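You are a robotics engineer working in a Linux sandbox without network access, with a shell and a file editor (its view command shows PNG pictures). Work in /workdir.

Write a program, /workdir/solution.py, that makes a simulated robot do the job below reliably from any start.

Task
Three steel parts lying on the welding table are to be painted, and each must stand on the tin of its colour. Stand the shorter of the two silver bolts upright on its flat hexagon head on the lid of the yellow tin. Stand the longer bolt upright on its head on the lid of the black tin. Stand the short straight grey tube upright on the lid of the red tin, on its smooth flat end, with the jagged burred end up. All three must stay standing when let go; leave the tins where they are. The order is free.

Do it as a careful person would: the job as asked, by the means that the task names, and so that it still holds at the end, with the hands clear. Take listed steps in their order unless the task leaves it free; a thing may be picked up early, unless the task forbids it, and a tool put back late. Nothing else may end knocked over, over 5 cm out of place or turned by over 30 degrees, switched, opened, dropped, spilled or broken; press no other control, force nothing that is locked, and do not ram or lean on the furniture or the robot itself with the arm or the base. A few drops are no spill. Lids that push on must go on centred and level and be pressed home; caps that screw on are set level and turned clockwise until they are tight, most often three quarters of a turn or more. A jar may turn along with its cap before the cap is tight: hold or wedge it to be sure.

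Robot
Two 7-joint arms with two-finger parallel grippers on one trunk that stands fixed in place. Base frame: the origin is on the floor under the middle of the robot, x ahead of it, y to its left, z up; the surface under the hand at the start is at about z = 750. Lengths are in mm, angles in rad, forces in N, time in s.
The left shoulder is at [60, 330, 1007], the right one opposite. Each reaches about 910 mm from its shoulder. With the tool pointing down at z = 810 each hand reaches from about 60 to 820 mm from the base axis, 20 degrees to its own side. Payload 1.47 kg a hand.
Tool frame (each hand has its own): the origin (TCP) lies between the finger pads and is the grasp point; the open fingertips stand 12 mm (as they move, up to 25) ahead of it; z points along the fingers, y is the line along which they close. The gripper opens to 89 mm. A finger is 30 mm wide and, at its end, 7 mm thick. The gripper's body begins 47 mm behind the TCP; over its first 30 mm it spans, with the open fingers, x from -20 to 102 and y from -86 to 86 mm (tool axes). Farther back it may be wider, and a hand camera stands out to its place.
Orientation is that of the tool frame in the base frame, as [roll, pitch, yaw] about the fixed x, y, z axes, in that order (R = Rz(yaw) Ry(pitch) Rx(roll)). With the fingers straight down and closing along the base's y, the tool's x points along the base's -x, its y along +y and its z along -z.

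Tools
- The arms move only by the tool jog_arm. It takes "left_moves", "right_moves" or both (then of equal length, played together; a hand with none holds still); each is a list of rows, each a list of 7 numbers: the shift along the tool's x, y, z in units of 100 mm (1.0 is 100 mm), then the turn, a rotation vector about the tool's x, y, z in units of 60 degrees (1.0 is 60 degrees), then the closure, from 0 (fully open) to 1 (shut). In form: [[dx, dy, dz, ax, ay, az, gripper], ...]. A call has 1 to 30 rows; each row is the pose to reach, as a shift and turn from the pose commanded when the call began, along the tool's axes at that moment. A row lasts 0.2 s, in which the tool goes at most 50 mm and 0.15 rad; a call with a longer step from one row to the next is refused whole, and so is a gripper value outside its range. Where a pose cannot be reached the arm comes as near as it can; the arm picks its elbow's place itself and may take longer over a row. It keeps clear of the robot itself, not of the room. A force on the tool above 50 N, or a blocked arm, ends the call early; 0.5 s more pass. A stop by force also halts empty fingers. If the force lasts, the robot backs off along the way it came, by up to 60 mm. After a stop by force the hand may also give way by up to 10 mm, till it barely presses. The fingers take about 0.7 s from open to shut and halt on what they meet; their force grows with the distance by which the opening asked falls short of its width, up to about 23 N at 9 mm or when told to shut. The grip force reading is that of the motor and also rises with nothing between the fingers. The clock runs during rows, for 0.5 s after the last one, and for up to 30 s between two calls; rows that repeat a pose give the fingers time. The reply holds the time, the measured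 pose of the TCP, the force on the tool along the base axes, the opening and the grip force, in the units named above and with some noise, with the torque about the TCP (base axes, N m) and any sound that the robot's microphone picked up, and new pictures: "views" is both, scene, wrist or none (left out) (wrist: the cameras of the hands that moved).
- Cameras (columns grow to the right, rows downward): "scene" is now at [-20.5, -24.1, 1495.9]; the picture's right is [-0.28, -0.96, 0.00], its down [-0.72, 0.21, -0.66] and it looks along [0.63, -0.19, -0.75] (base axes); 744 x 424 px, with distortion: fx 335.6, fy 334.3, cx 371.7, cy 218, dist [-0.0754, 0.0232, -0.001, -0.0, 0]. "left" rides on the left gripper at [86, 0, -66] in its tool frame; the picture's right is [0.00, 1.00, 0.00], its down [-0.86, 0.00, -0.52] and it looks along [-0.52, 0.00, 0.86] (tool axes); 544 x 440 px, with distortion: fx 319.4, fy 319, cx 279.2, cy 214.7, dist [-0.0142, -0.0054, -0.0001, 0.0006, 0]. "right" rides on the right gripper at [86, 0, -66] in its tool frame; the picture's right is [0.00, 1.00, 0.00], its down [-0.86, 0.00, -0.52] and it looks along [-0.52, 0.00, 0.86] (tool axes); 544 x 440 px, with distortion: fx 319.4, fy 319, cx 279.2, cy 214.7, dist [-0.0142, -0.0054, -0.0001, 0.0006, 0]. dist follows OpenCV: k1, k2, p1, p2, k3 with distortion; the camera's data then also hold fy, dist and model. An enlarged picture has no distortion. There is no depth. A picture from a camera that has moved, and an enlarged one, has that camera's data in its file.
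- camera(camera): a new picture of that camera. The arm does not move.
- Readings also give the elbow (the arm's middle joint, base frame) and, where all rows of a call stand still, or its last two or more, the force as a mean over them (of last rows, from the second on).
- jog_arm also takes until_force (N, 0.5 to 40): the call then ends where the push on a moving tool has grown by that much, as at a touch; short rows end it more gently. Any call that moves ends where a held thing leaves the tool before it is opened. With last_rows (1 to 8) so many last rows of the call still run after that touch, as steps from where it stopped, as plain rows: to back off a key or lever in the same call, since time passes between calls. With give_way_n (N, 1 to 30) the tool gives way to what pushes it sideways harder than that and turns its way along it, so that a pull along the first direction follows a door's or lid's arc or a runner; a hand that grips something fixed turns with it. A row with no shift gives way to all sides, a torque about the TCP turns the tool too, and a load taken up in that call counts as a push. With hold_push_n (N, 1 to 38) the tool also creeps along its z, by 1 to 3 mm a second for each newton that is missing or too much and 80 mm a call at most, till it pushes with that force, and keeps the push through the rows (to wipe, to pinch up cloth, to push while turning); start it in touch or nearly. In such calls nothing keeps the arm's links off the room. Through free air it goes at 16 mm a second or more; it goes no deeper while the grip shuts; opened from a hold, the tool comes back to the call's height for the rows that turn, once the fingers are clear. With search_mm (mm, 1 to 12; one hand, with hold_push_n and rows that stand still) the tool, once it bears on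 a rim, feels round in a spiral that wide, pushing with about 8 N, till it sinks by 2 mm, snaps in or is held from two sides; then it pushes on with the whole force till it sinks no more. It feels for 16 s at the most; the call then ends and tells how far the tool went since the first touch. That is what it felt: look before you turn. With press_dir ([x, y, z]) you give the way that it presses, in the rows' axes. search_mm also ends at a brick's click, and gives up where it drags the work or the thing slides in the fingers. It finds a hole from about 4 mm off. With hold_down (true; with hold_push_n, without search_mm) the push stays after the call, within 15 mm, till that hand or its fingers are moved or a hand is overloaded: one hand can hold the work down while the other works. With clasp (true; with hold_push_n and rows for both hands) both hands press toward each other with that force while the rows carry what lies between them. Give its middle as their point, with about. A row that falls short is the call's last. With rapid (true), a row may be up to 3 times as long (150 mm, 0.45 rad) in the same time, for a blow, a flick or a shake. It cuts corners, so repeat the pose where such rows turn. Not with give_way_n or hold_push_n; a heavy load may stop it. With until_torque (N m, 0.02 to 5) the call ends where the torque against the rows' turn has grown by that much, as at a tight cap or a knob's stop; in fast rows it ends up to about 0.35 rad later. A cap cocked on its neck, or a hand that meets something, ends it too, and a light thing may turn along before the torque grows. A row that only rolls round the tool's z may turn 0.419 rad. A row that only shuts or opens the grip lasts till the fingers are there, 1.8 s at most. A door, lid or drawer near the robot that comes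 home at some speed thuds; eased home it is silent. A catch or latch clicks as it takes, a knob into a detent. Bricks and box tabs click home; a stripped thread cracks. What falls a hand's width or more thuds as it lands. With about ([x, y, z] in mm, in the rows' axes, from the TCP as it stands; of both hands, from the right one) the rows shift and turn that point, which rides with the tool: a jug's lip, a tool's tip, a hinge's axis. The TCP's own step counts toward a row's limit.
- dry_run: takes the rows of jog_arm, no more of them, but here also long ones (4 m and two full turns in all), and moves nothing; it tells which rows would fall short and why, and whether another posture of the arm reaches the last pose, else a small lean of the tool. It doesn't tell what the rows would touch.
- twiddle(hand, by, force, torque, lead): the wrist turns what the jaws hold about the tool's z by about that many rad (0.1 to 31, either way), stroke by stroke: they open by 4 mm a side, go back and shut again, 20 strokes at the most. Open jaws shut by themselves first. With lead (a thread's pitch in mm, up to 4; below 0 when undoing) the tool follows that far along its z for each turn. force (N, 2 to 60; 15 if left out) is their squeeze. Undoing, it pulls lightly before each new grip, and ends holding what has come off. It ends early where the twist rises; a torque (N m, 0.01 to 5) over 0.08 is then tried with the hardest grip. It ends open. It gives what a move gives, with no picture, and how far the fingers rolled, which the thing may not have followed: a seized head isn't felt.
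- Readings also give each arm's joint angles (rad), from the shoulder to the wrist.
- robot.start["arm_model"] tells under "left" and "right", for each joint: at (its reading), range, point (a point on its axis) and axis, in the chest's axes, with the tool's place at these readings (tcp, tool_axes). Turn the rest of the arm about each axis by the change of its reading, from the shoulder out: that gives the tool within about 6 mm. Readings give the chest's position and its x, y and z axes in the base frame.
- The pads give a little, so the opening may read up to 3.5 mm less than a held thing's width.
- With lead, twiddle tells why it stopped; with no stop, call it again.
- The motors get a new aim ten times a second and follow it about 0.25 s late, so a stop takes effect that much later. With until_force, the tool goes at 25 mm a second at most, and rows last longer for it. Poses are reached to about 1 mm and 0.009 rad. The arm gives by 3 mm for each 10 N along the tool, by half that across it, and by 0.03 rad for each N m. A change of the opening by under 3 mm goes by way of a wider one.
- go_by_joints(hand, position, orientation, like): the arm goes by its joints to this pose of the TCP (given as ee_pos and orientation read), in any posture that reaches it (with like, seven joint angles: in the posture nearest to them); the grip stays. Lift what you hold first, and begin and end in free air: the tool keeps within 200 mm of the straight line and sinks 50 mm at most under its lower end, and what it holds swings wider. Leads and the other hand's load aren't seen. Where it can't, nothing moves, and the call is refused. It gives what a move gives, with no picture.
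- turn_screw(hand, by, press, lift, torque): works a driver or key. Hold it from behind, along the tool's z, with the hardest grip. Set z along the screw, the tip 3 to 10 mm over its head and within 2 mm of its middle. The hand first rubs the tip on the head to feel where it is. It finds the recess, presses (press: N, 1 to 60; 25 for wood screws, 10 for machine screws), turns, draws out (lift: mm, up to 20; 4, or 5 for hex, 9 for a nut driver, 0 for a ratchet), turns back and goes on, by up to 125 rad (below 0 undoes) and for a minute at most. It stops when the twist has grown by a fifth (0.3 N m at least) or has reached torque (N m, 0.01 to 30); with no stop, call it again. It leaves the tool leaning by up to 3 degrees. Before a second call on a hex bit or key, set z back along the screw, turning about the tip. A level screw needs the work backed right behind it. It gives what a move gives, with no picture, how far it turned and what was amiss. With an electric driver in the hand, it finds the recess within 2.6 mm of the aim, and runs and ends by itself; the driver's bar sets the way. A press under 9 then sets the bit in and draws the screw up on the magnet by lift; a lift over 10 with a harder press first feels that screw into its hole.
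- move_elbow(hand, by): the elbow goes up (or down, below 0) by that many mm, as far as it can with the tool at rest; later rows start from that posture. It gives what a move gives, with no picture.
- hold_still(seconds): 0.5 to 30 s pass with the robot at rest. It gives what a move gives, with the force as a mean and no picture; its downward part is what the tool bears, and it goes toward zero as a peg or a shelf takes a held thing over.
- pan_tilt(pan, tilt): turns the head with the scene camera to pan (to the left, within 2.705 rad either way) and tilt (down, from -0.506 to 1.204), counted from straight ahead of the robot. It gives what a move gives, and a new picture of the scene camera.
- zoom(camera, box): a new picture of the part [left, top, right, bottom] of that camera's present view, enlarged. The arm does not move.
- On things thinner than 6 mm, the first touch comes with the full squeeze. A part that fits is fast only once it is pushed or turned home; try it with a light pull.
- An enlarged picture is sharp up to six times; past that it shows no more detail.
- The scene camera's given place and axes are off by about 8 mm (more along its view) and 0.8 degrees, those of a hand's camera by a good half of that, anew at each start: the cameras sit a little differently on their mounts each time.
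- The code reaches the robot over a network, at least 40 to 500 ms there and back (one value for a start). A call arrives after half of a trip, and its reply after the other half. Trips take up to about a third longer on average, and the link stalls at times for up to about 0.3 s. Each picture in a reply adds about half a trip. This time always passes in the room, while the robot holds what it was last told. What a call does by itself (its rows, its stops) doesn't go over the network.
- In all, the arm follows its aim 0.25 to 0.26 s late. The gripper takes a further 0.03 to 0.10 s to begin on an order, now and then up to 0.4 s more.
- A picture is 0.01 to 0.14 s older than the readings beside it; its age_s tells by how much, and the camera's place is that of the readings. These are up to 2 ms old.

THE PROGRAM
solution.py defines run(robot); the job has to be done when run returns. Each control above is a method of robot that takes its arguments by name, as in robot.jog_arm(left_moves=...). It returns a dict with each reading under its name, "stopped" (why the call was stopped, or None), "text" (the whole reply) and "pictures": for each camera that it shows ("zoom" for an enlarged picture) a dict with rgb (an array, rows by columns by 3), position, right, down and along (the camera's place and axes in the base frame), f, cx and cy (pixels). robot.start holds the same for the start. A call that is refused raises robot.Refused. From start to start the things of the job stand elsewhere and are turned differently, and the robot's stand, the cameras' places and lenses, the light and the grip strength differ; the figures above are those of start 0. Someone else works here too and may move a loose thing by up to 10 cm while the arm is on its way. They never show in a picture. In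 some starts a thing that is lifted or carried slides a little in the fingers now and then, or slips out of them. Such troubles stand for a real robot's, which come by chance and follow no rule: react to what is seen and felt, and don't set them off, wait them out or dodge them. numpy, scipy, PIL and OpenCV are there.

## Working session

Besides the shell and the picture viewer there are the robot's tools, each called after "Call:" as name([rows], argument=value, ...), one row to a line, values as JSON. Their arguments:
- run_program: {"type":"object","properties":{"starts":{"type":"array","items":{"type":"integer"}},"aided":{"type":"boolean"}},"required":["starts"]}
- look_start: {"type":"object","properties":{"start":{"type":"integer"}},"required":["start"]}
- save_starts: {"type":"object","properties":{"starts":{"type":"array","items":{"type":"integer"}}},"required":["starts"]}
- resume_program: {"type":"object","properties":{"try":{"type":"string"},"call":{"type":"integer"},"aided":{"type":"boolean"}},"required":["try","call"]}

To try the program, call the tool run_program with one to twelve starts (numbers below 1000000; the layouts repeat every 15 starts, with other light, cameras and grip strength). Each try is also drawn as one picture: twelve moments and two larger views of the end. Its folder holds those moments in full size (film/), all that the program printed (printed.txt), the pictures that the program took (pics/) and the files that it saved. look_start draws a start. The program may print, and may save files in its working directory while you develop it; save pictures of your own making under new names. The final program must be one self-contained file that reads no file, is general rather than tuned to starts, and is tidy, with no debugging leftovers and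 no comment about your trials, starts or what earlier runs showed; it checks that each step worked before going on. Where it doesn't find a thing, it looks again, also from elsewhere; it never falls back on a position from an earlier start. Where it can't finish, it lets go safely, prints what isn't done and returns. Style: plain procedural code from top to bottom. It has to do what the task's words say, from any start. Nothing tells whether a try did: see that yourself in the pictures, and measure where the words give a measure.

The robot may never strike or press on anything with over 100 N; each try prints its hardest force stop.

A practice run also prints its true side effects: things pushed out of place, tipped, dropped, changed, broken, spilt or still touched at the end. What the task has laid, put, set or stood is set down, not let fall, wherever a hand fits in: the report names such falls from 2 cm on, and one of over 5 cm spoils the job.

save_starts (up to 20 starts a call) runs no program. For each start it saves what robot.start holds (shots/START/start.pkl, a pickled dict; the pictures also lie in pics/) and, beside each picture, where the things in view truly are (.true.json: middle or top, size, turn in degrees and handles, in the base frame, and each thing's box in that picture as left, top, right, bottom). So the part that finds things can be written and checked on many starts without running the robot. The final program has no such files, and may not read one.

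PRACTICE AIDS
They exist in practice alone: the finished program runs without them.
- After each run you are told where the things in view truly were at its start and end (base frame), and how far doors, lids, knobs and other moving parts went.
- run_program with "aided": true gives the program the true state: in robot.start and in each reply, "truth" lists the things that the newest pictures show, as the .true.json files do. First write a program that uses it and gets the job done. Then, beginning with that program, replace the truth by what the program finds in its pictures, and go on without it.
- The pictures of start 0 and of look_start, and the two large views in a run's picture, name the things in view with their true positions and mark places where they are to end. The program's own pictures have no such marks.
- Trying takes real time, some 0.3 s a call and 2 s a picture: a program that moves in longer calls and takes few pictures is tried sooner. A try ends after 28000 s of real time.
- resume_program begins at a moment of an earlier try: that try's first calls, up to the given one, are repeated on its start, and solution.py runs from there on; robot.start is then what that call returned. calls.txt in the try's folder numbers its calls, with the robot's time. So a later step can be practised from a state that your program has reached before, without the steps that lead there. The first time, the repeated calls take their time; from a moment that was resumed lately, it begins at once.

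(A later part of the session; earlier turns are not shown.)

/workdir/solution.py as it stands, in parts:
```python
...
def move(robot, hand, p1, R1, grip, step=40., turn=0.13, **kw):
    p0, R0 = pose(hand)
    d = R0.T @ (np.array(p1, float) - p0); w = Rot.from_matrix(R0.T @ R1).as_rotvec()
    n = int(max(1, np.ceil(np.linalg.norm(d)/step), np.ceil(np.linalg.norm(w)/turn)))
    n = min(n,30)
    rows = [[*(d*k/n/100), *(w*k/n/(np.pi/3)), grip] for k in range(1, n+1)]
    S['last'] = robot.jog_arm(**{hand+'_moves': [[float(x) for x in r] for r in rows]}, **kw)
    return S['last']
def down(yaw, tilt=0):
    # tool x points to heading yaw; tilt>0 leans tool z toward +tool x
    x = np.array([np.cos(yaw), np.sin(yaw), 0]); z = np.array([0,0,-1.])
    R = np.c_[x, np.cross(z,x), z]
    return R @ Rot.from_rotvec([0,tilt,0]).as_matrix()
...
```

View /workdir/pics/m.png

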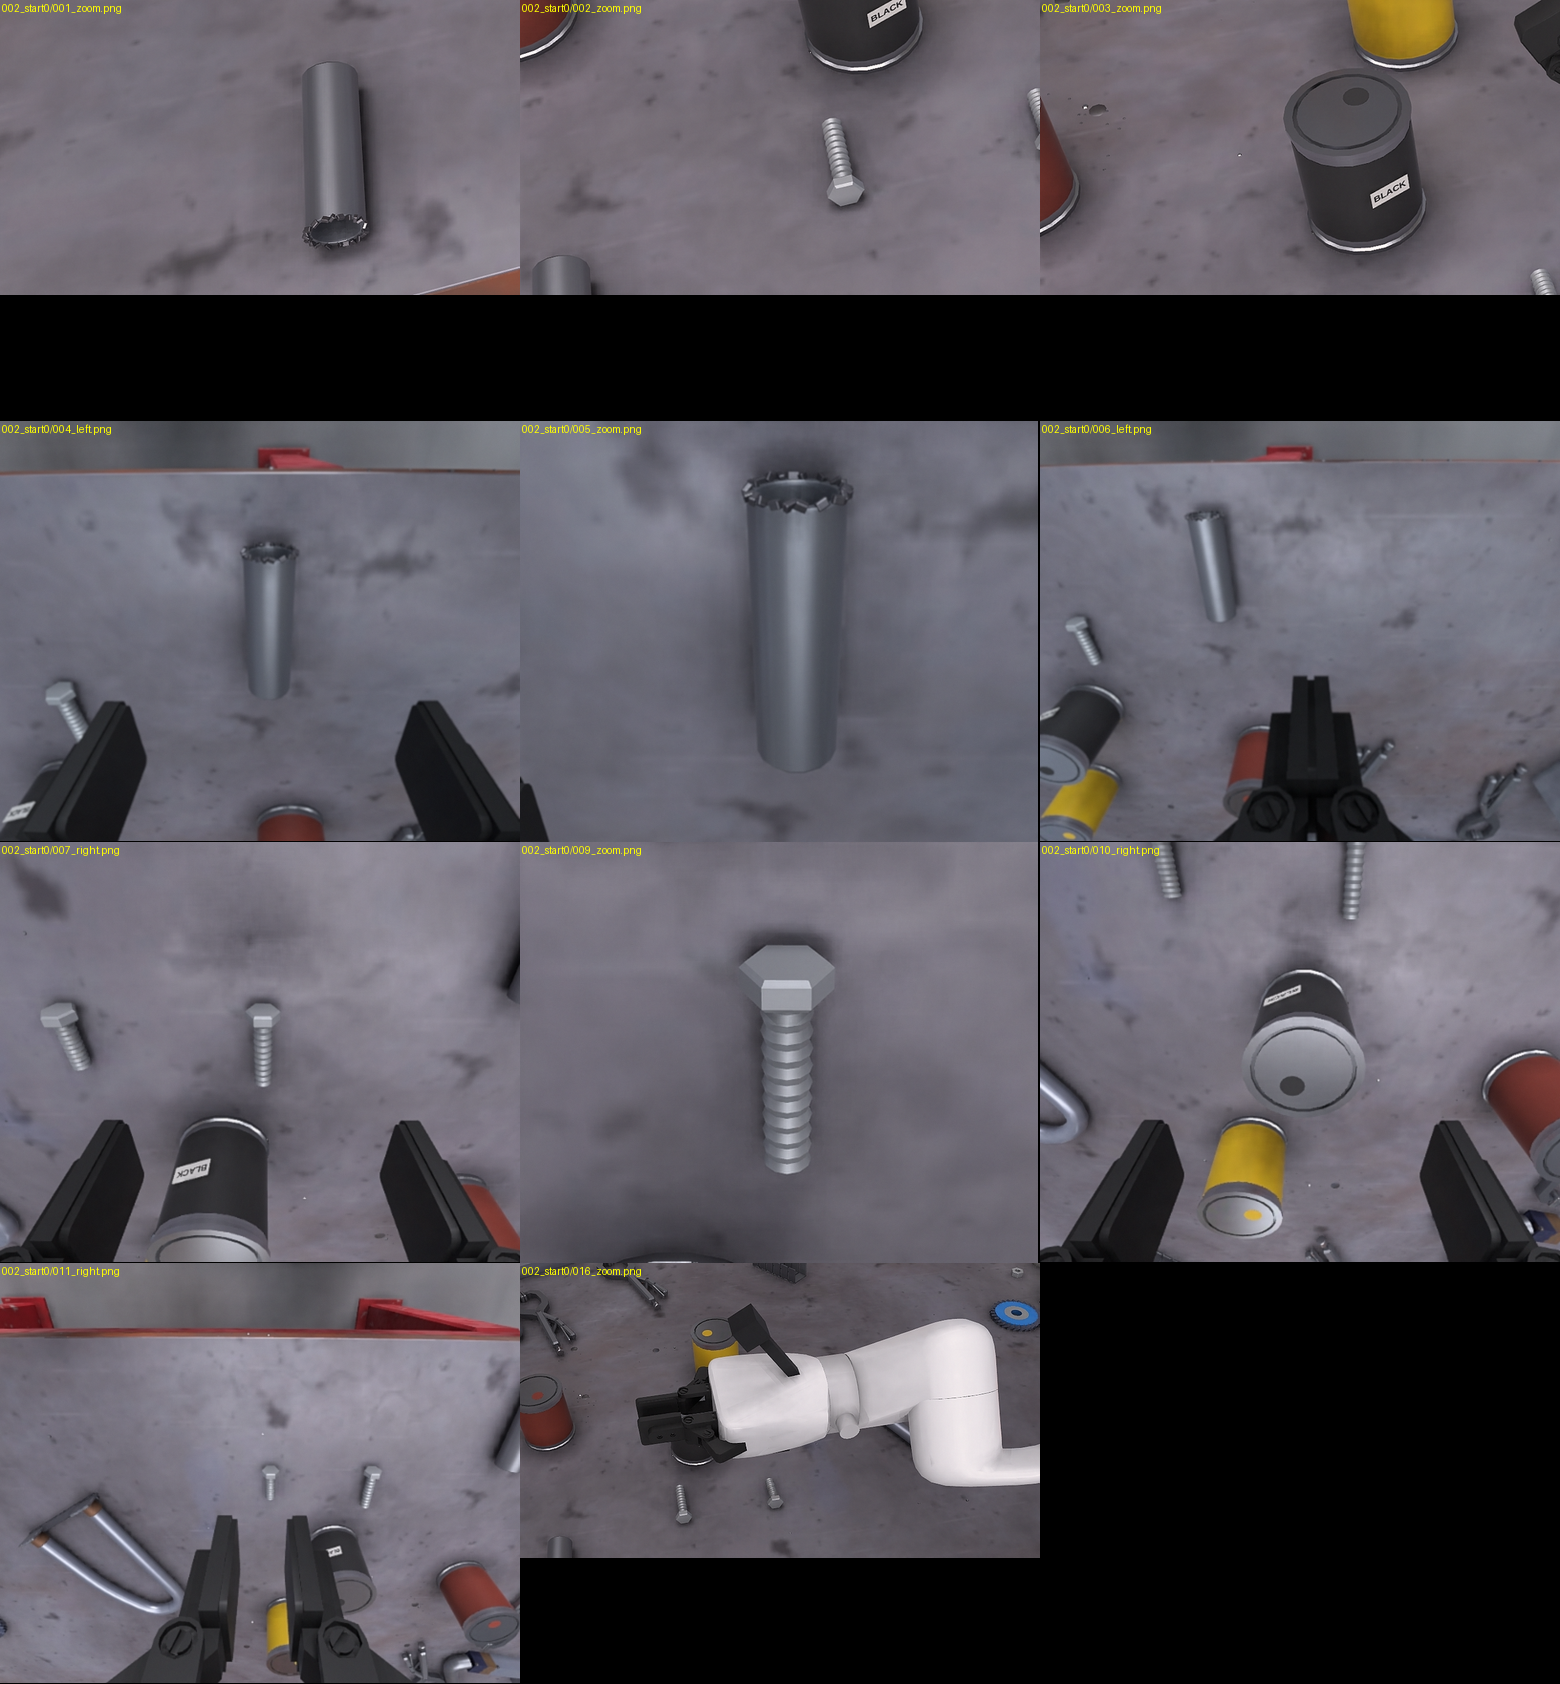

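```bash
cd /workdir; cat > dev/a_head.py <<'EOF'
"""Stand two bolts and a tube upright on the lids of their paint tins."""
import itertools

import cv2
import numpy as np
from scipy.spatial.transform import Rotation

HANDS = ("left", "right")
UP = np.array([0.0, 0.0, 1.0])
DEG = np.pi / 180

TABLE_Z = 750.0
TIN_RADIUS = 43.0
LID_Z = TABLE_Z + 100.0
FULL_GAP = 89.0
FINGER_HALF_WIDTH = 15.0

# A part's own frame has its origin in the middle of the face it is to stand on, z along
# its axis, and x upward while it lies. rest: height of that origin while it lies; dip: how
# far its axis then slopes down; bare: length at the foot that the fingers leave free.
PARTS = {
    "short bolt": dict(tin="yellow", length=49.0, width=12.0, radius=12.0, rest=10.9,
                       dip=5 * DEG, bare=14.0, opening=40.0),
    "long bolt": dict(tin="black", length=64.0, width=12.0, radius=12.0, rest=10.9,
                      dip=4 * DEG, bare=17.0, opening=40.0),
    "tube": dict(tin="red", length=110.0, width=34.0, radius=18.0, rest=17.0,
                 dip=0.0, bare=43.0, opening=64.0),
}


# ---------------------------------------------------------------- geometry

def unit(v):
    return v / np.maximum(np.linalg.norm(v, axis=-1, keepdims=True), 1e-9)


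def grid(*axes):
    """All combinations of the given values, one to a row."""
    return np.stack(np.meshgrid(*axes, indexing="ij"), -1).reshape(-1, len(axes))


def make_pose(position, yaw=0.0, pitch=0.0):
    """4 x 4 poses, turned by pitch about y and then by yaw about z; arguments may be stacked."""
    position = np.asarray(position, float)
    yaw, pitch, _ = np.broadcast_arrays(yaw, pitch, position[..., 0])
    cy, sy, cp, sp = np.cos(yaw), np.sin(yaw), np.cos(pitch), np.sin(pitch)
    pose = np.zeros(yaw.shape + (4, 4))
    pose[..., :3, 0] = np.stack([cy * cp, sy * cp, -sp], -1)
    pose[..., :2, 1] = np.stack([-sy, cy], -1)
    pose[..., :3, 2] = np.stack([cy * sp, sy * sp, cp], -1)
    pose[..., :3, 3] = position
    pose[..., 3, 3] = 1.0
    return pose


def shifted(pose, by):
    pose = pose.copy()
    pose[..., :3, 3] += by
    return pose


def apply(pose, points):
    """Points of a pose's own frame in the outer frame."""
    return points @ np.swapaxes(pose[..., :3, :3], -1, -2) + pose[..., None, :3, 3]


def lying_pose(name, middle, heading, floor=TABLE_Z):
    """Pose of a part that lies with its middle over a point and its top end toward heading."""
    part = PARTS[name]
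    middle = np.asarray(middle, float)
    height = np.full(middle.shape[:-1] + (1,), floor + part["rest"])
    pose = make_pose(np.concatenate([middle, height], -1), heading, np.pi / 2 + part["dip"])
    pose[..., :2, 3] -= pose[..., :2, 2] * part["length"] / 2
    return pose @ make_pose([0, 0, 0], np.pi)


def middle_of(name, pose):
    return pose[..., :3, 3] + pose[..., :3, 2] * PARTS[name]["length"] / 2


def heading_of(pose):
    return np.arctan2(pose[1, 2], pose[0, 2])


def is_upright(pose):
    return pose[2, 2] > 0.9


def fingertip_reach(gap):
    """How far the fingertips stand ahead of the TCP; they swing forward on 55 mm links."""
    return np.sqrt(55.0 ** 2 - (gap / 2 - 9.0) ** 2) - 30.0


def grip_pose(name, lean, flipped=False):
    """The tool's pose in a part's frame, with the fingers leaning toward the part's foot.

    The lower corner of the fingers just clears the surface on which the part lies.
    The hand camera is on the side of the foot, or of the top end if flipped.
    """
    part = PARTS[name]
    along = part["bare"] + FINGER_HALF_WIDTH * np.cos(lean) + 20.0 * max(0.0, -np.tan(lean))
    corner = along + FINGER_HALF_WIDTH * np.cos(lean) * np.sign(lean + part["dip"])
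    depth = part["rest"] - corner * np.tan(part["dip"]) - 1.0
    tip = np.array([FINGER_HALF_WIDTH * abs(np.sin(lean)) - depth, 0.0, along])
    pose = make_pose(tip, np.pi, np.pi / 2 + lean)
    return pose @ make_pose([0, 0, -fingertip_reach(part["width"])], np.pi * flipped)


# ---------------------------------------------------------------- arm model

def read_arm(start, hand):
    """The arm's joint axes and tool pose in the base frame, at the start's joint readings."""
    model = start["arm_model"][hand]
    chest = np.eye(4)
    chest[:3, :3], chest[:3, 3] = np.transpose(start["chest axes"]), start["chest position"]
    tool = np.eye(4)
    tool[:3, :3], tool[:3, 3] = np.transpose(model["tool_axes"]), model["tcp"]
    return dict(at=np.array(model["at"]), limits=np.array(model["range"]).T, tool=chest @ tool,
                points=apply(chest, np.array(model["point"])),
                axes=unit(np.array(model["axis"]) @ chest[:3, :3].T))


def forward(arm, joints):
    """Tool poses, joint points and joint axes for rows of joint angles."""
    chain = np.tile(np.eye(4), (len(joints), 1, 1))
    step = chain.copy()
    points, axes = [], []
    for point, axis, angles in zip(arm["points"], arm["axes"], (joints - arm["at"]).T):
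        points.append(chain[:, :3, :3] @ point + chain[:, :3, 3])
        axes.append(chain[:, :3, :3] @ axis)
        step[:, :3, :3] = Rotation.from_rotvec(angles[:, None] * axis).as_matrix()
        step[:, :3, 3] = point - step[:, :3, :3] @ point
        chain = chain @ step
    return chain @ arm["tool"], np.stack(points, 1), np.stack(axes, 1)


def settle(arm, goals, joints, free_roll=False):
    """Damped least squares toward the goals, with the elbow up and the joints off their limits."""
    low, high = arm["limits"] + [[0.12], [-0.12]]
    if free_roll:
        low[6], high[6] = -20.0, 20.0
    for turn in range(24):
        tool, points, axes = forward(arm, joints)
        twist = Rotation.from_matrix(goals[:, :3, :3] @ tool[:, :3, :3].transpose(0, 2, 1))
        error = np.c_[(goals[:, :3, 3] - tool[:, :3, 3]) / 300, twist.as_rotvec()]
        columns = np.concatenate([np.cross(axes, tool[:, None, :3, 3] - points) / 300, axes], 2)
        jacobian = columns.transpose(0, 2, 1)
        wish = 0.5 * (np.clip(joints, low + 0.2, high - 0.2) - joints)
        wish[:, 2] -= 0.3 * joints[:, 2]
        wish *= turn < 19
        rest = error[..., None] - jacobian @ wish[..., None]
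        step = wish + (columns @ np.linalg.solve(jacobian @ columns + 0.002 * np.eye(6), rest))[..., 0]
        step /= np.maximum(1.0, np.abs(step).max(1, keepdims=True) / 0.4)
        joints = np.clip(joints + step, low, high)
    return joints, np.linalg.norm(error, axis=1) < 0.006


def inverse(arm, goals, seeds=None):
    """Joint angles for stacked tool poses, and whether each is reached short of full stretch."""
    if seeds is None:
        seeds = np.tile(arm["at"] * [1, 0, 0, 0.75, 0, 1, 0], (len(goals), 1))
        wrists = goals[:, :3, 3] - 200 * goals[:, :3, 2] - arm["points"][0]
        now = forward(arm, seeds)[0][:, :3, 3] - arm["points"][0]
        swing = np.arctan2(wrists[:, 1], wrists[:, 0]) - np.arctan2(now[:, 1], now[:, 0])
        seeds[:, 0] += swing * arm["axes"][0, 2]
        tool, _, axes = forward(arm, seeds)
        have, want = tool[:, :3, 1], goals[:, :3, 1]
        seeds[:, 6] = np.arctan2((np.cross(have, want) * axes[:, 6]).sum(1), (have * want).sum(1))
        seeds = settle(arm, goals, seeds, free_roll=True)[0]
        seeds[:, 6] = (seeds[:, 6] + np.pi) % (2 * np.pi) - np.pi
    joints, reached = settle(arm, goals, seeds)
    points = forward(arm, joints)[1]
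    links = np.linalg.norm(np.diff(arm["points"][[0, 3, 5]], axis=0), axis=1).sum()
    return joints, reached & (np.linalg.norm(points[:, 5] - points[:, 0], axis=1) < links - 8)


def hand_spheres(gap):
    """Spheres (x, y, z, radius) in the tool frame that cover the hand; the fingers come first."""
    tip, y = fingertip_reach(gap), gap / 2
    half = np.array([[-8, y + 3, tip - 7, 9], [8, y + 3, tip - 7, 9], [0, y + 4, tip - 24, 16],
                     [0, y + 9, tip - 45, 18], [0, y + 18, tip - 65, 21], [0, y / 2 + 45, -70, 22],
                     [0, 25, -72, 32], [0, 20, -105, 40]])
    middle = [[0, 0, -145, 46], [0, 0, -190, 48], [0, 0, -240, 52], [88, 0, -74, 25], [62, 0, -105, 16]]
    return np.vstack([np.stack([half, half * [1, -1, 1, 1]], 1).reshape(-1, 4), middle])


def part_spheres(name):
    part = PARTS[name]
    heights = np.linspace(part["radius"] / 2, part["length"] - part["radius"] / 2, 4)
    return np.c_[heights[:, None] * UP, np.full(4, part["radius"] + 2)]


def obstacles(world, without=None):
    """Upright cylinders (x, y, radius, top) round the tins and the parts."""
    posts = [[*place, TIN_RADIUS + 1, LID_Z] for place in world["tins"].values()]
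    for name, pose in world["parts"].items():
        if name != without:
            spheres = part_spheres(name)
            for (x, y, z), radius in zip(apply(pose, spheres[:, :3]), spheres[:, 3]):
                posts.append([x, y, radius + 6 * is_upright(pose), z + radius])
    return np.array(posts).reshape(-1, 4)


def gap_to_posts(centres, radii, posts):
    """Least distance from each row of spheres to the upright cylinders."""
    aside = np.linalg.norm(centres[..., None, :2] - posts[:, :2], axis=-1) - posts[:, 2]
    above = centres[..., None, 2] - posts[:, 3]
    distance = np.hypot(np.maximum(aside, 0), np.maximum(above, 0)) - radii[:, None]
    return distance.min((-1, -2), initial=500.0)


def clearance(arm, joints, gap, posts):
    """Least distance from hand and arm to the cylinders and to low clutter on the table."""
    tool, points, _ = forward(arm, joints)
    spheres = hand_spheres(gap)
    shares = np.linspace(0, 1, 7)[:, None]
    forearm = points[:, None, 5] * (1 - shares) + points[:, None, 3] * shares
    centres = np.concatenate([apply(tool, spheres[:, :3]), forearm], 1)
    radii = np.r_[spheres[:, 3], np.linspace(55, 75, 7)]
    over_table = (centres[:, 12:, 2] - radii[12:]).min(1) - TABLE_Z
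    return np.minimum(gap_to_posts(centres, radii, posts), over_table)
EOF
cat > dev/t_plan.py <<'EOF'
import sys,json,pickle,time
sys.path.insert(0,'dev')
from a_head import *
NAMES={'40 mm hex bolt':'short bolt','55 mm hex bolt':'long bolt','tube stub':'tube','black enamel tin':'black','yellow enamel tin':'yellow','primer tin':'red'}
def load(s):
    d=pickle.load(open(f'shots/{s}/start.pkl','rb'))
    w=dict(tins={},parts={},arms={h:read_arm(d,h) for h in HANDS})
    for t in json.load(open(f'shots/{s}/pics/000_scene.true.json'))['things']:
        n=NAMES.get(t['name'])
        if n in PARTS: w['parts'][n]=lying_pose(n,t['centre'][:2],0.)
        elif n: w['tins'][n]=np.array(t['centre'][:2])
    return d,w
if __name__=='__main__':
  np.set_printoptions(precision=2,suppress=True,linewidth=200)
  for s in range(15):
    d,w=load(s)
    if s==0: print(w['parts']['short bolt'], w['parts']['short bolt']@grip_pose('short bolt',45*DEG))
    for n in PARTS:
        posts=obstacles(w,n); out=''
        for h in HANDS:
            arm=w['arms'][h]; out+=' |'+h[0]
            for a in (25,35,45,52):
                g=grip_pose(n,a*DEG)
                q,ok=inverse(arm,(w['parts'][n]@g)[None]); c=clearance(arm,q,PARTS[n]['opening'],posts)
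                G=make_pose([*w['tins'][PARTS[n]['tin']],LID_Z],np.arange(0,360,10)*DEG)@g
                q2,ok2=inverse(arm,G); c2=clearance(arm,q2,PARTS[n]['opening'],np.array([p for p in posts if not np.allclose(p[:2],w['tins'][PARTS[n]['tin']])]))
                out+=' %d:%3s/%2d'%(a,'%d'%c[0] if ok[0] else 'x',(ok2&(c2>20)).sum())
        print(s,n[:5].ljust(5),out)
EOF
time python3 dev/t_plan.py
```

```text
[[   0.09    0.      1.    529.59]
 [   0.     -1.      0.   -140.  ]
 [   1.      0.     -0.09  760.9 ]
 [   0.      0.      0.      1.  ]] [[  -0.64   -0.     -0.77  573.52]
 [   0.      1.     -0.   -140.  ]
 [   0.77   -0.     -0.64  778.55]
 [   0.      0.      0.      1.  ]]
0 short  |l 25:  x/ 0 35:  x/ 0 45:  x/ 0 52:  x/ 0 |r 25: 21/ 6 35:  9/ 6 45:  x/ 7 52:  x/ 8
0 long   |l 25:  x/15 35:  x/15 45:  x/15 52:  x/15 |r 25:  x/18 35:  x/18 45:  x/18 52:  x/18
0 tube   |l 25: 62/15 35: 56/16 45: 47/17 52: 40/16 |r 25:  x/ 5 35:  x/ 4 45:  x/ 0 52:  x/ 0
1 short  |l 25:  x/13 35:  x/13 45:  x/12 52:  x/12 |r 25: 60/19 35: 34/20 45:  5/20 52:-17/20
1 long   |l 25: 61/ 8 35: 53/ 7 45: 43/ 5 52:  x/ 0 |r 25: 61/ 7 35: 53/ 4 45: 43/ 6 52:  x/ 7
1 tube   |l 25: 42/22 35: 17/26 45: -8/32 52:-27/36 |r 25: 42/16 35: 17/16 45:  x/16 52:  x/16
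2 short  |l 25:  x/ 1 35:  x/ 1 45:  x/ 0 52:  x/ 0 |r 25: 60/ 9 35: 52/ 8 45:  x/ 9 52:  x/ 8
2 long   |l 25:  x/16 35:  x/16 45:  x/16 52:  x/16 |r 25:  x/15 35:  x/15 45:  x/15 52:  x/15
2 tube   |l 25: 62/19 35: 56/21 45: 47/23 52: 40/24 |r 25:  x/ 6 35:  x/ 5 45:  x/ 0 52:  x/ 0
3 short  |l 25:  x/16 35:  x/16 45:  x/16 52:  x/16 |r 25: 24/18 35: 16/18 45:  x/19 52:  x/20
3 long   |l 25:  x/10 35:  x/10 45:  x/ 8 52:  x/ 7 |r 25:-18/ 0 35:  x/ 0 45:  x/ 0 52:  x/ 0
3 tube   |l 25: 17/20 35: -2/22 45:-21/24 52:-30/26 |r 25: 17/15 35:  x/15 45:  x/15 52:  x/14
4 short  |l 25:  x/ 0 35:  x/ 0 45:  x/ 0 52:  x/ 0 |r 25:  x/ 9 35:  x/ 8 45:  x/ 7 52:  x/ 5
4 long   |l 25:  x/ 7 35:  x/ 7 45:  x/ 8 52:  x/13 |r 25:  x/ 0 35:  x/ 0 45:  x/ 0 52:  x/ 0
4 tube   |l 25: 21/20 35:  1/19 45:-16/20 52:-28/22 |r 25:  x/13 35:  x/13 45:  x/12 52:  x/11
5 short  |l 25:  x/ 8 35:  x/ 7 45:  x/ 6 52:  x/ 2 |r 25: 60/14 35: 43/14 45:  x/14 52:  x/14
5 long   |l 25:  x/20 35:  x/21 45:  x/24 52:  x/26 |r 25:  x/14 35:  x/14 45:  x/14 52:  x/14
5 tube   |l 25: 20/ 8 35:  0/10 45:-17/16 52:-28/16 |r 25:  x/ 6 35:  x/ 7 45:  x/ 8 52:  x/ 6
6 short  |l 25:  x/12 35:  x/12 45:  x/11 52:  x/11 |r 25:  0/18 35:-20/18 45:  x/19 52:  x/20
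6 long   |l 25:  x/ 7 35:  x/ 7 45:  x/ 5 52:  x/ 0 |r 25: 29/ 5 35:  x/ 5 45:  x/ 4 52:  x/ 9
6 tube   |l 25: 62/18 35: 56/22 45: 47/22 52: 40/24 |r 25: 62/ 0 35:  x/ 0 45:  x/ 0 52:  x/ 0
7 short  |l 25:  x/ 0 35:  x/ 0 45:  x/ 0 52:  x/ 0 |r 25: 60/10 35: 52/ 9 45:  x/ 8 52:  x/ 6
7 long   |l 25:  x/11 35:  x/12 45:  x/14 52:  x/20 |r 25:  x/12 35:  x/12 45:  x/11 52:  x/11
7 tube   |l 25: 62/15 35: 48/19 45: 21/23 52: -1/24 |r 25:  x/ 6 35:  x/ 6 45:  x/ 5 52:  x/ 0
8 short  |l 25:  x/ 5 35:  x/ 5 45:  x/ 4 52:  x/ 0 |r 25: 58/14 35: 30/14 45:  x/15 52:  x/15
8 long   |l 25:  x/ 9 35:  x/ 9 45:  x/ 9 52:  x/ 9 |r 25: 61/ 9 35:  x/ 9 45:  x/10 52:  x/12
8 tube   |l 25: 62/14 35: 56/14 45: 47/14 52: 40/14 |r 25: 62/ 7 35:  x/ 7 45:  x/ 5 52:  x/ 0
9 short  |l 25:  x/ 7 35:  x/ 5 45:  x/ 3 52:  x/ 0 |r 25:-27/12 35:-32/12 45:-40/12 52:-40/12
9 long   |l 25:  7/18 35:  7/18 45:  9/18 52:  x/19 |r 25:  7/21 35:  7/24 45:  9/27 52:  x/31
9 tube   |l 25: 17/24 35: -1/27 45:-18/34 52:-26/36 |r 25: 17/20 35: -1/20 45:  x/20 52:  x/20
10 short  |l 25:  x/ 9 35:  x/ 8 45:  x/ 9 52:  x/12 |r 25: 60/16 35: 44/16 45: 10/17 52:-14/20
10 long   |l 25: 30/20 35: 11/20 45:-12/20 52:  x/22 |r 25: 30/14 35: 11/14 45:-12/15 52:  x/18
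10 tube   |l 25: 62/ 7 35: 56/ 8 45: 47/13 52: 40/12 |r 25: 62/ 5 35: 56/ 5 45:  x/ 9 52:  x/ 8
11 short  |l 25:  x/ 3 35:  x/ 3 45:  x/ 2 52:  x/ 0 |r 25: 60/11 35: 52/11 45:  x/10 52:  x/12
11 long   |l 25: 50/12 35: 42/11 45:  x/14 52:  x/14 |r 25: 50/13 35:  x/13 45:  x/14 52:  x/14
11 tube   |l 25:  x/19 35:  x/22 45:  x/23 52:  x/24 |r 25:  x/13 35:  x/13 45:  x/13 52:  x/12
12 short  |l 25: 50/16 35: 23/17 45: -2/17 52:  x/17 |r 25: 50/18 35: 23/21 45: -2/23 52:-17/25
12 long   |l 25: 61/ 8 35: 53/ 8 45: 43/ 7 52: 35/ 9 |r 25: 61/ 8 35: 53/ 8 45: 43/ 8 52: 35/13
12 tube   |l 25:  x/20 35:  x/22 45:  x/24 52:  x/24 |r 25: 62/10 35: 56/ 8 45:  x/ 7 52:  x/ 4
13 short  |l 25:  x/ 6 35:  x/ 6 45:  x/ 6 52:  x/ 4 |r 25: -5/ 8 35:-25/ 8 45:-40/ 8 52:  x/14
13 long   |l 25: 51/13 35:  x/13 45:  x/13 52:  x/12 |r 25: 51/19 35: 43/22 45:  x/23 52:  x/24
13 tube   |l 25: 62/15 35: 56/15 45: 47/15 52: 40/15 |r 25: 62/11 35: 56/11 45:  x/11 52:  x/ 9
14 short  |l 25:  x/12 35:  x/12 45:  x/12 52:  x/12 |r 25: -4/18 35:-24/18 45:  x/19 52:  x/20
14 long   |l 25:  x/ 7 35:  x/ 7 45:  x/ 6 52:  x/ 4 |r 25:  x/ 5 35:  x/ 5 45:  x/ 5 52:  x/ 9
14 tube   |l 25: 62/16 35: 56/17 45: 47/18 52: 26/19 |r 25:  x/ 8 35:  x/ 7 45:  x/ 5 52:  x/ 0
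real	0m15.287s
user	0m14.734s
sys	0m0.269s
```

```bash
cd /workdir; cat > dev/b_motion.py <<'EOF'


# ---------------------------------------------------------------- moving

def tool_pose(world, hand):
    pose = np.eye(4)
    pose[:3, :3] = Rotation.from_euler("xyz", world["reply"][hand + "_orientation"]).as_matrix()
    pose[:3, 3] = world["reply"][hand + "_ee_pos"]
    return pose


def joints_now(world, hand):
    return np.array(world["reply"][hand + "_joint angles"])


def finger_gap(world, hand):
    return world["reply"][hand + "_finger_gap"]


def jog(world, hand, goal, step=30.0, **options):
    """Go straight to a pose, by step mm a row. True if nothing stopped the move."""
    change = np.linalg.inv(tool_pose(world, hand)) @ goal
    shift, turn = change[:3, 3], Rotation.from_matrix(change[:3, :3]).as_rotvec()
    count = min(30, 1 + int(max(np.linalg.norm(shift) / step, np.linalg.norm(turn) / 0.12)))
    last = np.r_[shift / 100, turn / (60 * DEG)]
    rows = [[*(last * (k + 1) / count).tolist(), world["closure"][hand]] for k in range(count)]
    world["reply"] = world["robot"].jog_arm(**{hand + "_moves": rows}, **options)
    log(world, hand, "jog", goal)  # DEV
    return not world["reply"]["stopped"]


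def rise(world, hand, by, step=30.0):
    return jog(world, hand, shifted(tool_pose(world, hand), by * UP), step)


def set_fingers(world, hand, *gaps):
    """Take the fingers through the given openings, with the tool at rest."""
    rows = [[0.0] * 6 + [float(np.clip(1 - gap / FULL_GAP, 0, 1))] for gap in gaps]
    if rows[-1][6] != world["closure"][hand]:
        world["closure"][hand] = rows[-1][6]
        world["reply"] = world["robot"].jog_arm(**{hand + "_moves": rows + rows[-1:]})
        log(world, hand, "fingers")  # DEV


def touch_down(world, hand, depth):
    """Sink slowly by up to depth mm. True if the hand or its load came to bear on something."""
    strokes = int(np.ceil(depth / 20))
    for _ in range(strokes):
        goal = shifted(tool_pose(world, hand), -depth / strokes * UP)
        if not jog(world, hand, goal, step=0.8, until_force=3.0):
            return True
    return False


def plan_route(world, hand, goal, goal_joints, load):
    """The lowest clear way to a pose: straight up, across by the joints, straight down."""
    arm, posts = world["arms"][hand], obstacles(world)
    ends = np.stack([tool_pose(world, hand), goal])
    seeds = np.stack([joints_now(world, hand), goal_joints])
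    best, best_room = None, 3.0
    for level in ends[:, 2, 3].min() + np.arange(0, 300, 25):
        raised = ends.copy()
        raised[:, 2, 3] = np.maximum(ends[:, 2, 3], level)
        joints, reached = inverse(arm, raised, seeds)
        kept = ends[:, 2, 3] >= level
        joints[kept] = seeds[kept]
        if not (reached | kept).all():
            continue
        path = np.linspace(joints[0], joints[1], 40)
        room = clearance(arm, path, finger_gap(world, hand), posts)
        tools = forward(arm, path)[0]
        if load is not None:
            room = np.minimum(room, gap_to_posts(apply(tools, load[:, :3]), load[:, 3], posts))
        room = min(room.min(), tools[:, 2, 3].min() - TABLE_Z - 45)
        if room > best_room:
            best, best_room = (raised, path), room
        if room >= 28:
            break
    say("route", best_room)  # DEV
    return best


def swing(world, hand, goal, path):
    """Go by the joints along a path; where that is refused, in shorter legs."""
    angles = Rotation.from_matrix(goal[:3, :3]).as_euler("xyz")
    try:
        world["reply"] = world["robot"].go_by_joints(
            hand=hand, position=goal[:3, 3].tolist(), orientation=angles.tolist(), like=path[-1].tolist())
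    except world["robot"].Refused as e:
        say("refused", e)  # DEV
        if len(path) < 15:
            return False
        half = len(path) // 2
        via = forward(world["arms"][hand], path[half:half + 1])[0][0]
        return swing(world, hand, via, path[:half + 1]) and swing(world, hand, goal, path[half:])
    log(world, hand, "swing %s" % np.round(path[-1], 2), goal)  # DEV
    return not world["reply"]["stopped"]


def travel(world, hand, goal, goal_joints, load=None):
    """Take the hand to a pose in free air. load: spheres round what it holds, in the tool frame."""
    route = plan_route(world, hand, goal, goal_joints, load)
    if route is None:
        return False
    (first, second), path = route
    world["parked"].discard(hand)
    if first[2, 3] > tool_pose(world, hand)[2, 3] + 1 and not jog(world, hand, first):
        return False
    if not swing(world, hand, second, path):
        return False
    if second[2, 3] > goal[2, 3] + 1 and not jog(world, hand, goal):
        return False
    return is_at(world, hand, goal)


def is_at(world, hand, goal):
    miss = np.linalg.inv(tool_pose(world, hand)) @ goal
    return np.linalg.norm(miss[:3, 3]) < 5 and Rotation.from_matrix(miss[:3, :3]).magnitude() < 0.06


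def park(world, hand):
    """Take a hand to its own side, out of the way of the other arm and of the head's view."""
    if hand in world["parked"]:
        return
    arm = world["arms"][hand]
    shoulder = arm["points"][0]
    place = [shoulder[0] + 320, shoulder[1] * 1.3, LID_Z + 220]
    goals = make_pose(place, np.arange(0, 360, 20) * DEG, np.pi)
    joints, reached = inverse(arm, goals)
    best = np.argmin(np.abs(joints[:, 6] - 0.6 * joints_now(world, hand)[6]) + 100 * ~reached)
    if travel(world, hand, goals[best], joints[best]):
        world["parked"].add(hand)


def make_way_for(world, hand):
    park(world, HANDS[1 - HANDS.index(hand)])
EOF
cat > dev/d_plan.py <<'EOF'


# ---------------------------------------------------------------- planning

def rate_poses(world, hand, tools, gap, posts):
    """Joint angles for stacked tool poses, and a cost that is infinite where a pose won't do."""
    arm = world["arms"][hand]
    joints, reached = inverse(arm, tools)
    room = clearance(arm, joints, gap, posts)
    points = forward(arm, joints)[1]
    stretch = np.linalg.norm(points[:, 5] - points[:, 0], axis=1)
    spare = np.minimum(joints - arm["limits"][0], arm["limits"][1] - joints).min(1)
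    cost = (np.maximum(0, 35 - room) ** 2 / 100 + np.maximum(0, stretch - 615) / 10
            + 5 * np.maximum(0, 0.45 - spare))
    return joints, np.where(reached & (room > 4), cost, np.inf)


def rate_targets(world, name, hand, grip, targets):
    """Like rate_poses, for poses of a part that the hand holds with the given grip."""
    posts = obstacles(world, without=name)
    middle = middle_of(name, targets[0])
    beneath = (np.linalg.norm(posts[:, :2] - middle[:2], axis=1) < posts[:, 2]) & (posts[:, 3] < middle[2])
    posts[beneath, 3] -= 25
    return rate_poses(world, hand, targets @ grip, PARTS[name]["opening"], posts)


def best_stand(world, name, hand, grip):
    """The best way round for standing a held part on its tin: cost, part pose and joint angles."""
    place = world["tins"][PARTS[name]["tin"]]
    outward = place - world["arms"][hand]["points"][0, :2]
    turns = np.arange(-120, 121, 8) * DEG
    targets = make_pose([*place, LID_Z], np.arctan2(outward[1], outward[0]) + np.pi + turns)
    joints, cost = rate_targets(world, name, hand, grip, targets)
    cost = cost + 0.5 * np.abs(turns)
    best = np.argmin(cost)
    return cost[best], targets[best], joints[best]


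def standing_grips(world, name):
    """Hands and grips with which the part can be stood on its tin, the best first."""
    grips = []
    for hand, lean in itertools.product(HANDS, (32, 38, 44, 50)):
        grip = grip_pose(name, lean * DEG)
        cost = best_stand(world, name, hand, grip)[0] + abs(lean - 44) / 12
        if np.isfinite(cost):
            grips.append(dict(hand=hand, grip=grip, cost=cost, layover=None))
    return sorted(grips, key=lambda plan: plan["cost"])


def plan_layover(world, name, grips):
    """A grip, and a new pose on the table from which one of the standing grips can be taken."""
    pose = world["parts"][name]
    here = middle_of(name, pose)[:2]
    spots = free_spots(world, name)
    if not len(spots):
        return None
    which, turns = grid(np.arange(len(spots)), np.arange(-180, 180, 30) * DEG).T
    spots = spots[which.astype(int)]
    targets = lying_pose(name, spots, heading_of(pose) + turns)
    onward = np.min([rate_targets(world, name, plan["hand"], plan["grip"], targets)[1] * 2 + plan["cost"]
                     for plan in grips[:2]], 0)
    onward += np.linalg.norm(spots - here, axis=1) / 100 + 0.3 * np.abs(turns)
    order = np.argsort(onward)[:40]
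    best = None
    for hand, lean, flipped in itertools.product(HANDS, (-20, 0, 20, 38), (False, True)):
        grip = grip_pose(name, lean * DEG, flipped)
        first, taking = rate_targets(world, name, hand, grip, pose[None])
        if not np.isfinite(taking[0]):
            continue
        joints, laying = rate_targets(world, name, hand, grip, targets[order])
        cost = (taking + laying + onward[order] + 0.3 * np.abs(joints - first).max(1)
                + abs(lean) / 30 + (hand != grips[0]["hand"]))
        k = np.argmin(cost)
        if cost[k] < (best["cost"] if best else np.inf):
            best = dict(hand=hand, grip=grip, cost=cost[k], layover=targets[order[k]])
    return best


def plan_move(world, name):
    """How to take a part: straight to its tin if there is room, else to a better pose on the table."""
    grips = standing_grips(world, name)
    if not grips:
        return None
    pose = world["parts"][name][None]
    taking = [rate_targets(world, name, plan["hand"], plan["grip"], pose)[1][0] for plan in grips]
    totals = np.add(taking, [plan["cost"] for plan in grips])
    direct = grips[np.argmin(totals)] if np.isfinite(totals.min()) else None
    say("plan", name, np.round(totals, 1), round(grips[0]["cost"], 1))  # DEV
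    if totals.min() < grips[0]["cost"] + 3 + 3 * world["layovers"][name]:
        return direct
    return plan_layover(world, name, grips) or direct
EOF
cat > dev/aided.py <<'EOF'

import pickle, time
NAMES={'40 mm hex bolt':'short bolt','55 mm hex bolt':'long bolt','tube stub':'tube','black enamel tin':'black','yellow enamel tin':'yellow','primer tin':'red'}
REC=[]
def say(*a): print(*a)
def log(world, hand, what, goal=None):
    r=world['reply']; s=''
    if goal is not None:
        m=np.linalg.inv(tool_pose(world,hand))@goal
        s='miss %s %.3f'%(np.round(goal[:3,3]-tool_pose(world,hand)[:3,3],1),Rotation.from_matrix(m[:3,:3]).magnitude())
    known=('clock','left_','right_','chest','head','left joints','right joints')
    extra=[l for l in r['text'].split('\n') if not l.startswith(known)]
    print('   ',r['clock'],hand[0],what,r[hand+'_ee_pos'],s,'gap',r[hand+'_finger_gap'],r[hand+'_grasp_force'],'F',r[hand+'_contact_force'],'q',np.round(joints_now(world,hand),2).tolist(),r['stopped'] or '',extra or '')
def free_spots(world,name):
    here=middle_of(name,world['parts'][name])[:2]
    sp=here+grid([-60,0,60],[-60,0,60])
    sp=sp[sp[:,0]>world['minx']]
    posts=obstacles(world,name)
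    d=(np.linalg.norm(sp[:,None]-posts[:,:2],axis=2)-posts[:,2]).min(1)
    return sp[d>PARTS[name]['length']/2+15]
def snap(world,cam,tag,**extra):
    r=world['robot'].camera(camera=cam)
    keep(world,r,cam,cam,tag,**extra)
    return r['pictures'][cam]
def keep(world,r,key,cam,tag,**extra):
    T={NAMES[t['name']]:t for t in r['truth'] if t['name'] in NAMES}
    world['truth'].update(T)
    REC.append(dict(tag=tag,cam=cam,pic=r['pictures'][key],truth=dict(world['truth']),parts=dict(world['parts']),tool=tool_pose(world,cam) if cam!='scene' else None,gap=finger_gap(world,cam) if cam!='scene' else None,**extra))
def zoom_at(world,cam,pic,P,half,tag,**extra):
    d=P-pic['position']; z=d@pic['along']
    u,v=pic['cx']+pic['f']*(d@pic['right'])/z,pic['cy']+pic['f']*(d@pic['down'])/z
    H,W=pic['rgb'].shape[:2]; h=pic['f']*half/z; w=h*W/H
    r=world['robot'].zoom(camera=cam,box=[int(max(0,u-w)),int(max(0,v-h)),int(min(W,u+w)),int(min(H,v+h))])
    keep(world,r,'zoom',cam,tag,**extra)
def sync(world,names):
    moved=False
    for n,t in world['truth'].items():
        c=np.array(t['centre'])
        if n not in PARTS:
            if n in world['tins'] and np.linalg.norm(world['tins'][n]-c[:2])>3: print('MOVED',n,t)
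            world['tins'][n]=c[:2]
        elif n in names:
            old=world['parts'].get(n)
            h=(t['yaw']+90)*DEG
            ref=heading_of(old) if old is not None else (np.pi if n=='tube' else 0)
            if np.cos(h-ref)<0: h+=np.pi
            world['parts'][n]=lying_pose(n,c[:2],h)
            if old is not None and np.linalg.norm(middle_of(n,old)-c)>6: print('MOVED',n,t,middle_of(n,old)); moved=True
    return moved
def look(world,hand,P,tag,half):
    make_way_for(world,hand); set_fingers(world,hand,FULL_GAP)
    yaw,tilt=grid(np.arange(0,360,20)*DEG,np.array([0,-18,18,-35])*DEG).T
    goals=make_pose(P,yaw,np.pi+tilt)@make_pose([0,0,-300.],0,31.2*DEG)@make_pose([-86,0,66.])
    q,c=rate_poses(world,hand,goals,FULL_GAP,obstacles(world))
    c=c+0.5*np.abs(q-joints_now(world,hand)).max(1)+4*np.abs(tilt)
    k=np.argmin(c)
    if np.isfinite(c[k]) and travel(world,hand,goals[k],q[k]):
        pic=snap(world,hand,'look '+tag)
        if half: zoom_at(world,hand,pic,P,half,'lookzoom '+tag)
def attempt(world,name):
    part=PARTS[name]
    t0=time.time(); plan=plan_move(world,name); print('plantime',time.time()-t0)
    if plan is None: print('NO PLAN'); return True
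    look(world,plan['hand'],middle_of(name,world['parts'][name]),name,90)
    if sync(world,[name]): return False
    hand,grip=plan['hand'],plan['grip']
    print('==',name,hand,'layover' if plan['layover'] is not None else 'direct',np.round(np.degrees(np.arcsin(-grip[2,2]))),plan['cost'])
    goal=world['parts'][name]@grip
    q=rate_targets(world,name,hand,grip,world['parts'][name][None])[0]
    hover=shifted(goal,60*UP)
    set_fingers(world,hand,part['opening'])
    if not travel(world,hand,hover,inverse(world['arms'][hand],hover[None],q)[0][0]): print('TRAVEL FAILED'); return False
    snap(world,hand,'hover '+name)
    if sync(world,[name]): return False
    jog(world,hand,shifted(goal,5*UP),step=20)
    print('touch',touch_down(world,hand,14), 'dz',tool_pose(world,hand)[2,3]-goal[2,3])
    rise(world,hand,1.5+(fingertip_reach(part['width'])-fingertip_reach(part['opening']))*-goal[2,2])
    set_fingers(world,hand,part['width']+10,0)
    grip=np.linalg.inv(world['parts'][name])@tool_pose(world,hand)
    old=world['parts'].pop(name)
    rise(world,hand,30,step=15)
    def held(tag):
        snap(world,hand,tag+' '+name,grip=grip)
        p=tool_pose(world,hand)@np.linalg.inv(grip); t=world['truth'][name]
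        print('held',tag,np.round(t['centre']-middle_of(name,p),1),t['tilt'],np.round(np.degrees(np.arccos(p[2,2])),1),t['yaw'],finger_gap(world,hand))
        if finger_gap(world,hand)<5:
            print('LOST'); world['robot'].hold_still(seconds=2); snap(world,'scene','lost'); world['parts'][name]=old; sync(world,[name]); return False
        return True
    if not held('lifted'): return False
    if plan['layover'] is None:
        _,target,q=best_stand(world,name,hand,grip); q=q[None]
    else:
        target=plan['layover']; q=rate_targets(world,name,hand,grip,target[None])[0]
    hover=shifted(target@grip,45*UP)
    load=part_spheres(name); load[:,:3]=apply(np.linalg.inv(grip),load[:,:3])
    ok=travel(world,hand,hover,inverse(world['arms'][hand],hover[None],q)[0][0],load)
    if not held('over'): return False
    if not ok: print('CARRY FAILED'); return True
    sync(world,[])
    if plan['layover'] is None: target[:2,3]=world['tins'][part['tin']]
    goal=target@grip
    jog(world,hand,shifted(goal,45*UP))
    jog(world,hand,shifted(goal,8*UP),step=15)
    print('touch',touch_down(world,hand,18), 'dz',tool_pose(world,hand)[2,3]-goal[2,3])
    if not held('down'): return False
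    set_fingers(world,hand,part['width']+2,part['width']+8,part['opening'])
    world['parts'][name]=target
    if plan['layover'] is None:
        jog(world,hand,shifted(tool_pose(world,hand),-60*goal[:3,2]),step=15)
    else: rise(world,hand,60)
    snap(world,hand,'after '+name)
    print('after',world['truth'][name])
    if plan['layover'] is not None:
        world['layovers'][name]+=1; sync(world,[name]); return False
    return True
def survey(world,tag):
    for h in HANDS: park(world,h)
    r=world['reply']=world['robot'].pan_tilt(pan=0.,tilt=0.9)
    keep(world,r,'scene','scene',tag)
    pic=r['pictures']['scene']
    zoom_at(world,'scene',pic,np.array([560,40,750.]),340,tag+' wide')
    zoom_at(world,'scene',pic,np.array([500,20,750.]) if tag=='first' else np.array([720,80,850.]),170,tag+' mid')
def run(robot):
    world=dict(robot=robot,reply=robot.start,arms={h:read_arm(robot.start,h) for h in HANDS},closure={h:0. for h in HANDS},parked=set(),tins={},parts={},truth={},layovers={n:0 for n in PARTS})
    try:
        for c in ('scene',)+HANDS: keep(world,robot.start,c,c,'start')
        survey(world,'first')
        sync(world,PARTS)
        world['minx']=world['truth']['tube']['centre'][0]-1
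        for name in sorted(PARTS,key=lambda n:-world['tins'][PARTS[n]['tin']][0]):
            for k in range(5):
                if attempt(world,name): break
        survey(world,'last')
    finally:
        pickle.dump(REC,open('rec.pkl','wb'))
    print('.'*1500)
EOF
cat dev/a_head.py dev/b_motion.py dev/d_plan.py dev/aided.py > solution.py
```

```text
(no output)
```

Call:
run_program(starts=[0], aided=true)

```text
start 0: the program ran to its end; ended at 223 s after 148 calls; force stops 0; side effects: none; picture: runs/003_start0/film.png
truly, at the start (base frame, mm): 40 mm hex bolt middle [554.0, -140.0, 759.0], turned -90.0 degrees; yellow enamel tin middle [862.0, -101.0, 800.0], turned 73.0 degrees; 55 mm hex bolt middle [562.0, 0.0, 759.0], turned -90.0 degrees; black enamel tin middle [681.0, -37.0, 800.0], turned -67.0 degrees; tube stub middle [465.0, 180.0, 767.0], turned -90.0 degrees; primer tin middle [765.0, 207.0, 800.0], turned 167.0 degrees
truly, at the end (base frame, mm): 40 mm hex bolt middle [864.0, -101.0, 874.0], turned -61.0 degrees; yellow enamel tin middle [862.0, -101.0, 800.0], turned 73.0 degrees; 55 mm hex bolt middle [681.0, -38.0, 882.0], turned -124.0 degrees; black enamel tin middle [681.0, -37.0, 800.0], turned -67.0 degrees; tube stub middle [766.0, 206.0, 905.0], turned 99.0 degrees; primer tin middle [765.0, 207.0, 800.0], turned 167.0 degrees
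truly, parts that move: locking pliers lever turns from 0 (shut) to 30 (open) degrees: 0 at the start, 0 to 0 on the way, 0 at the end; locking pliers lever turns from 0 (shut) to 30 (open) degrees: 0 at the start, 0 to 0 on the way, 0 at the end; locking pliers lever turns from 0 (shut) to 30 (open) degrees: 0 at the start, 0 to 0 on the way, 0 at the end
 (left hand): the force on the tool changed by as much as was asked; the commanded pose now lies on the row's line, as far along as the tool got"]
touch True dz -0.25743663917387494
held down [-0.5  0.2  0.3] 1 0.1 -124.0 14.1
    215.0 l fingers [663.6, -23.9, 894.8]  gap 39.8 0.0 F [0.2, 1.1, 0.2] q [0.37, 0.55, 0.27, 1.85, 0.78, -0.06, 2.21]  
    216.9 l jog [629.8, 3.2, 937.4] miss [ 0.3 -0.2 -0.7] 0.000 gap 39.8 0.0 F [-0.2, 0.1, 0.3] q [0.33, 0.35, 0.28, 2.02, 0.82, -0.01, 2.2]  
after {'name': '55 mm hex bolt', 'centre': [681.0, -38.0, 882.0], 'size': [24.0, 21.0, 64.0], 'yaw': -124.0, 'tilt': 0, 'foot_top_z': [850.0, 914.0]}
route 38.05625809284899
    218.3 l jog [630.3, 3.5, 962.2] miss [-0.5 -0.3  0.2] 0.002 gap 39.8 0.0 F [0.3, 0.0, -1.2] q [0.42, 0.3, 0.17, 2.02, 0.74, 0.05, 2.3]  
    221.0 l swing [-0.3  -0.49  0.    2.21  0.    1.42  1.45] [380.0, 429.7, 1069.8] miss [ 0.1 -0.6  0.2] 0.003 gap 39.8 0.1 F [0.7, 0.1, 0.8] q [-0.31, -0.49, 0.01, 2.21, 0.0, 1.42, 1.44]  
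............................................................................................................................................................................................................................................................................................................................................................................................................................................................................................................................................................................................................................................................................................................................................................................................................................................................................................................................................................................................................................................................................................................................................................................................................................................................................................................................................................................................................................................................................................................................................................
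```

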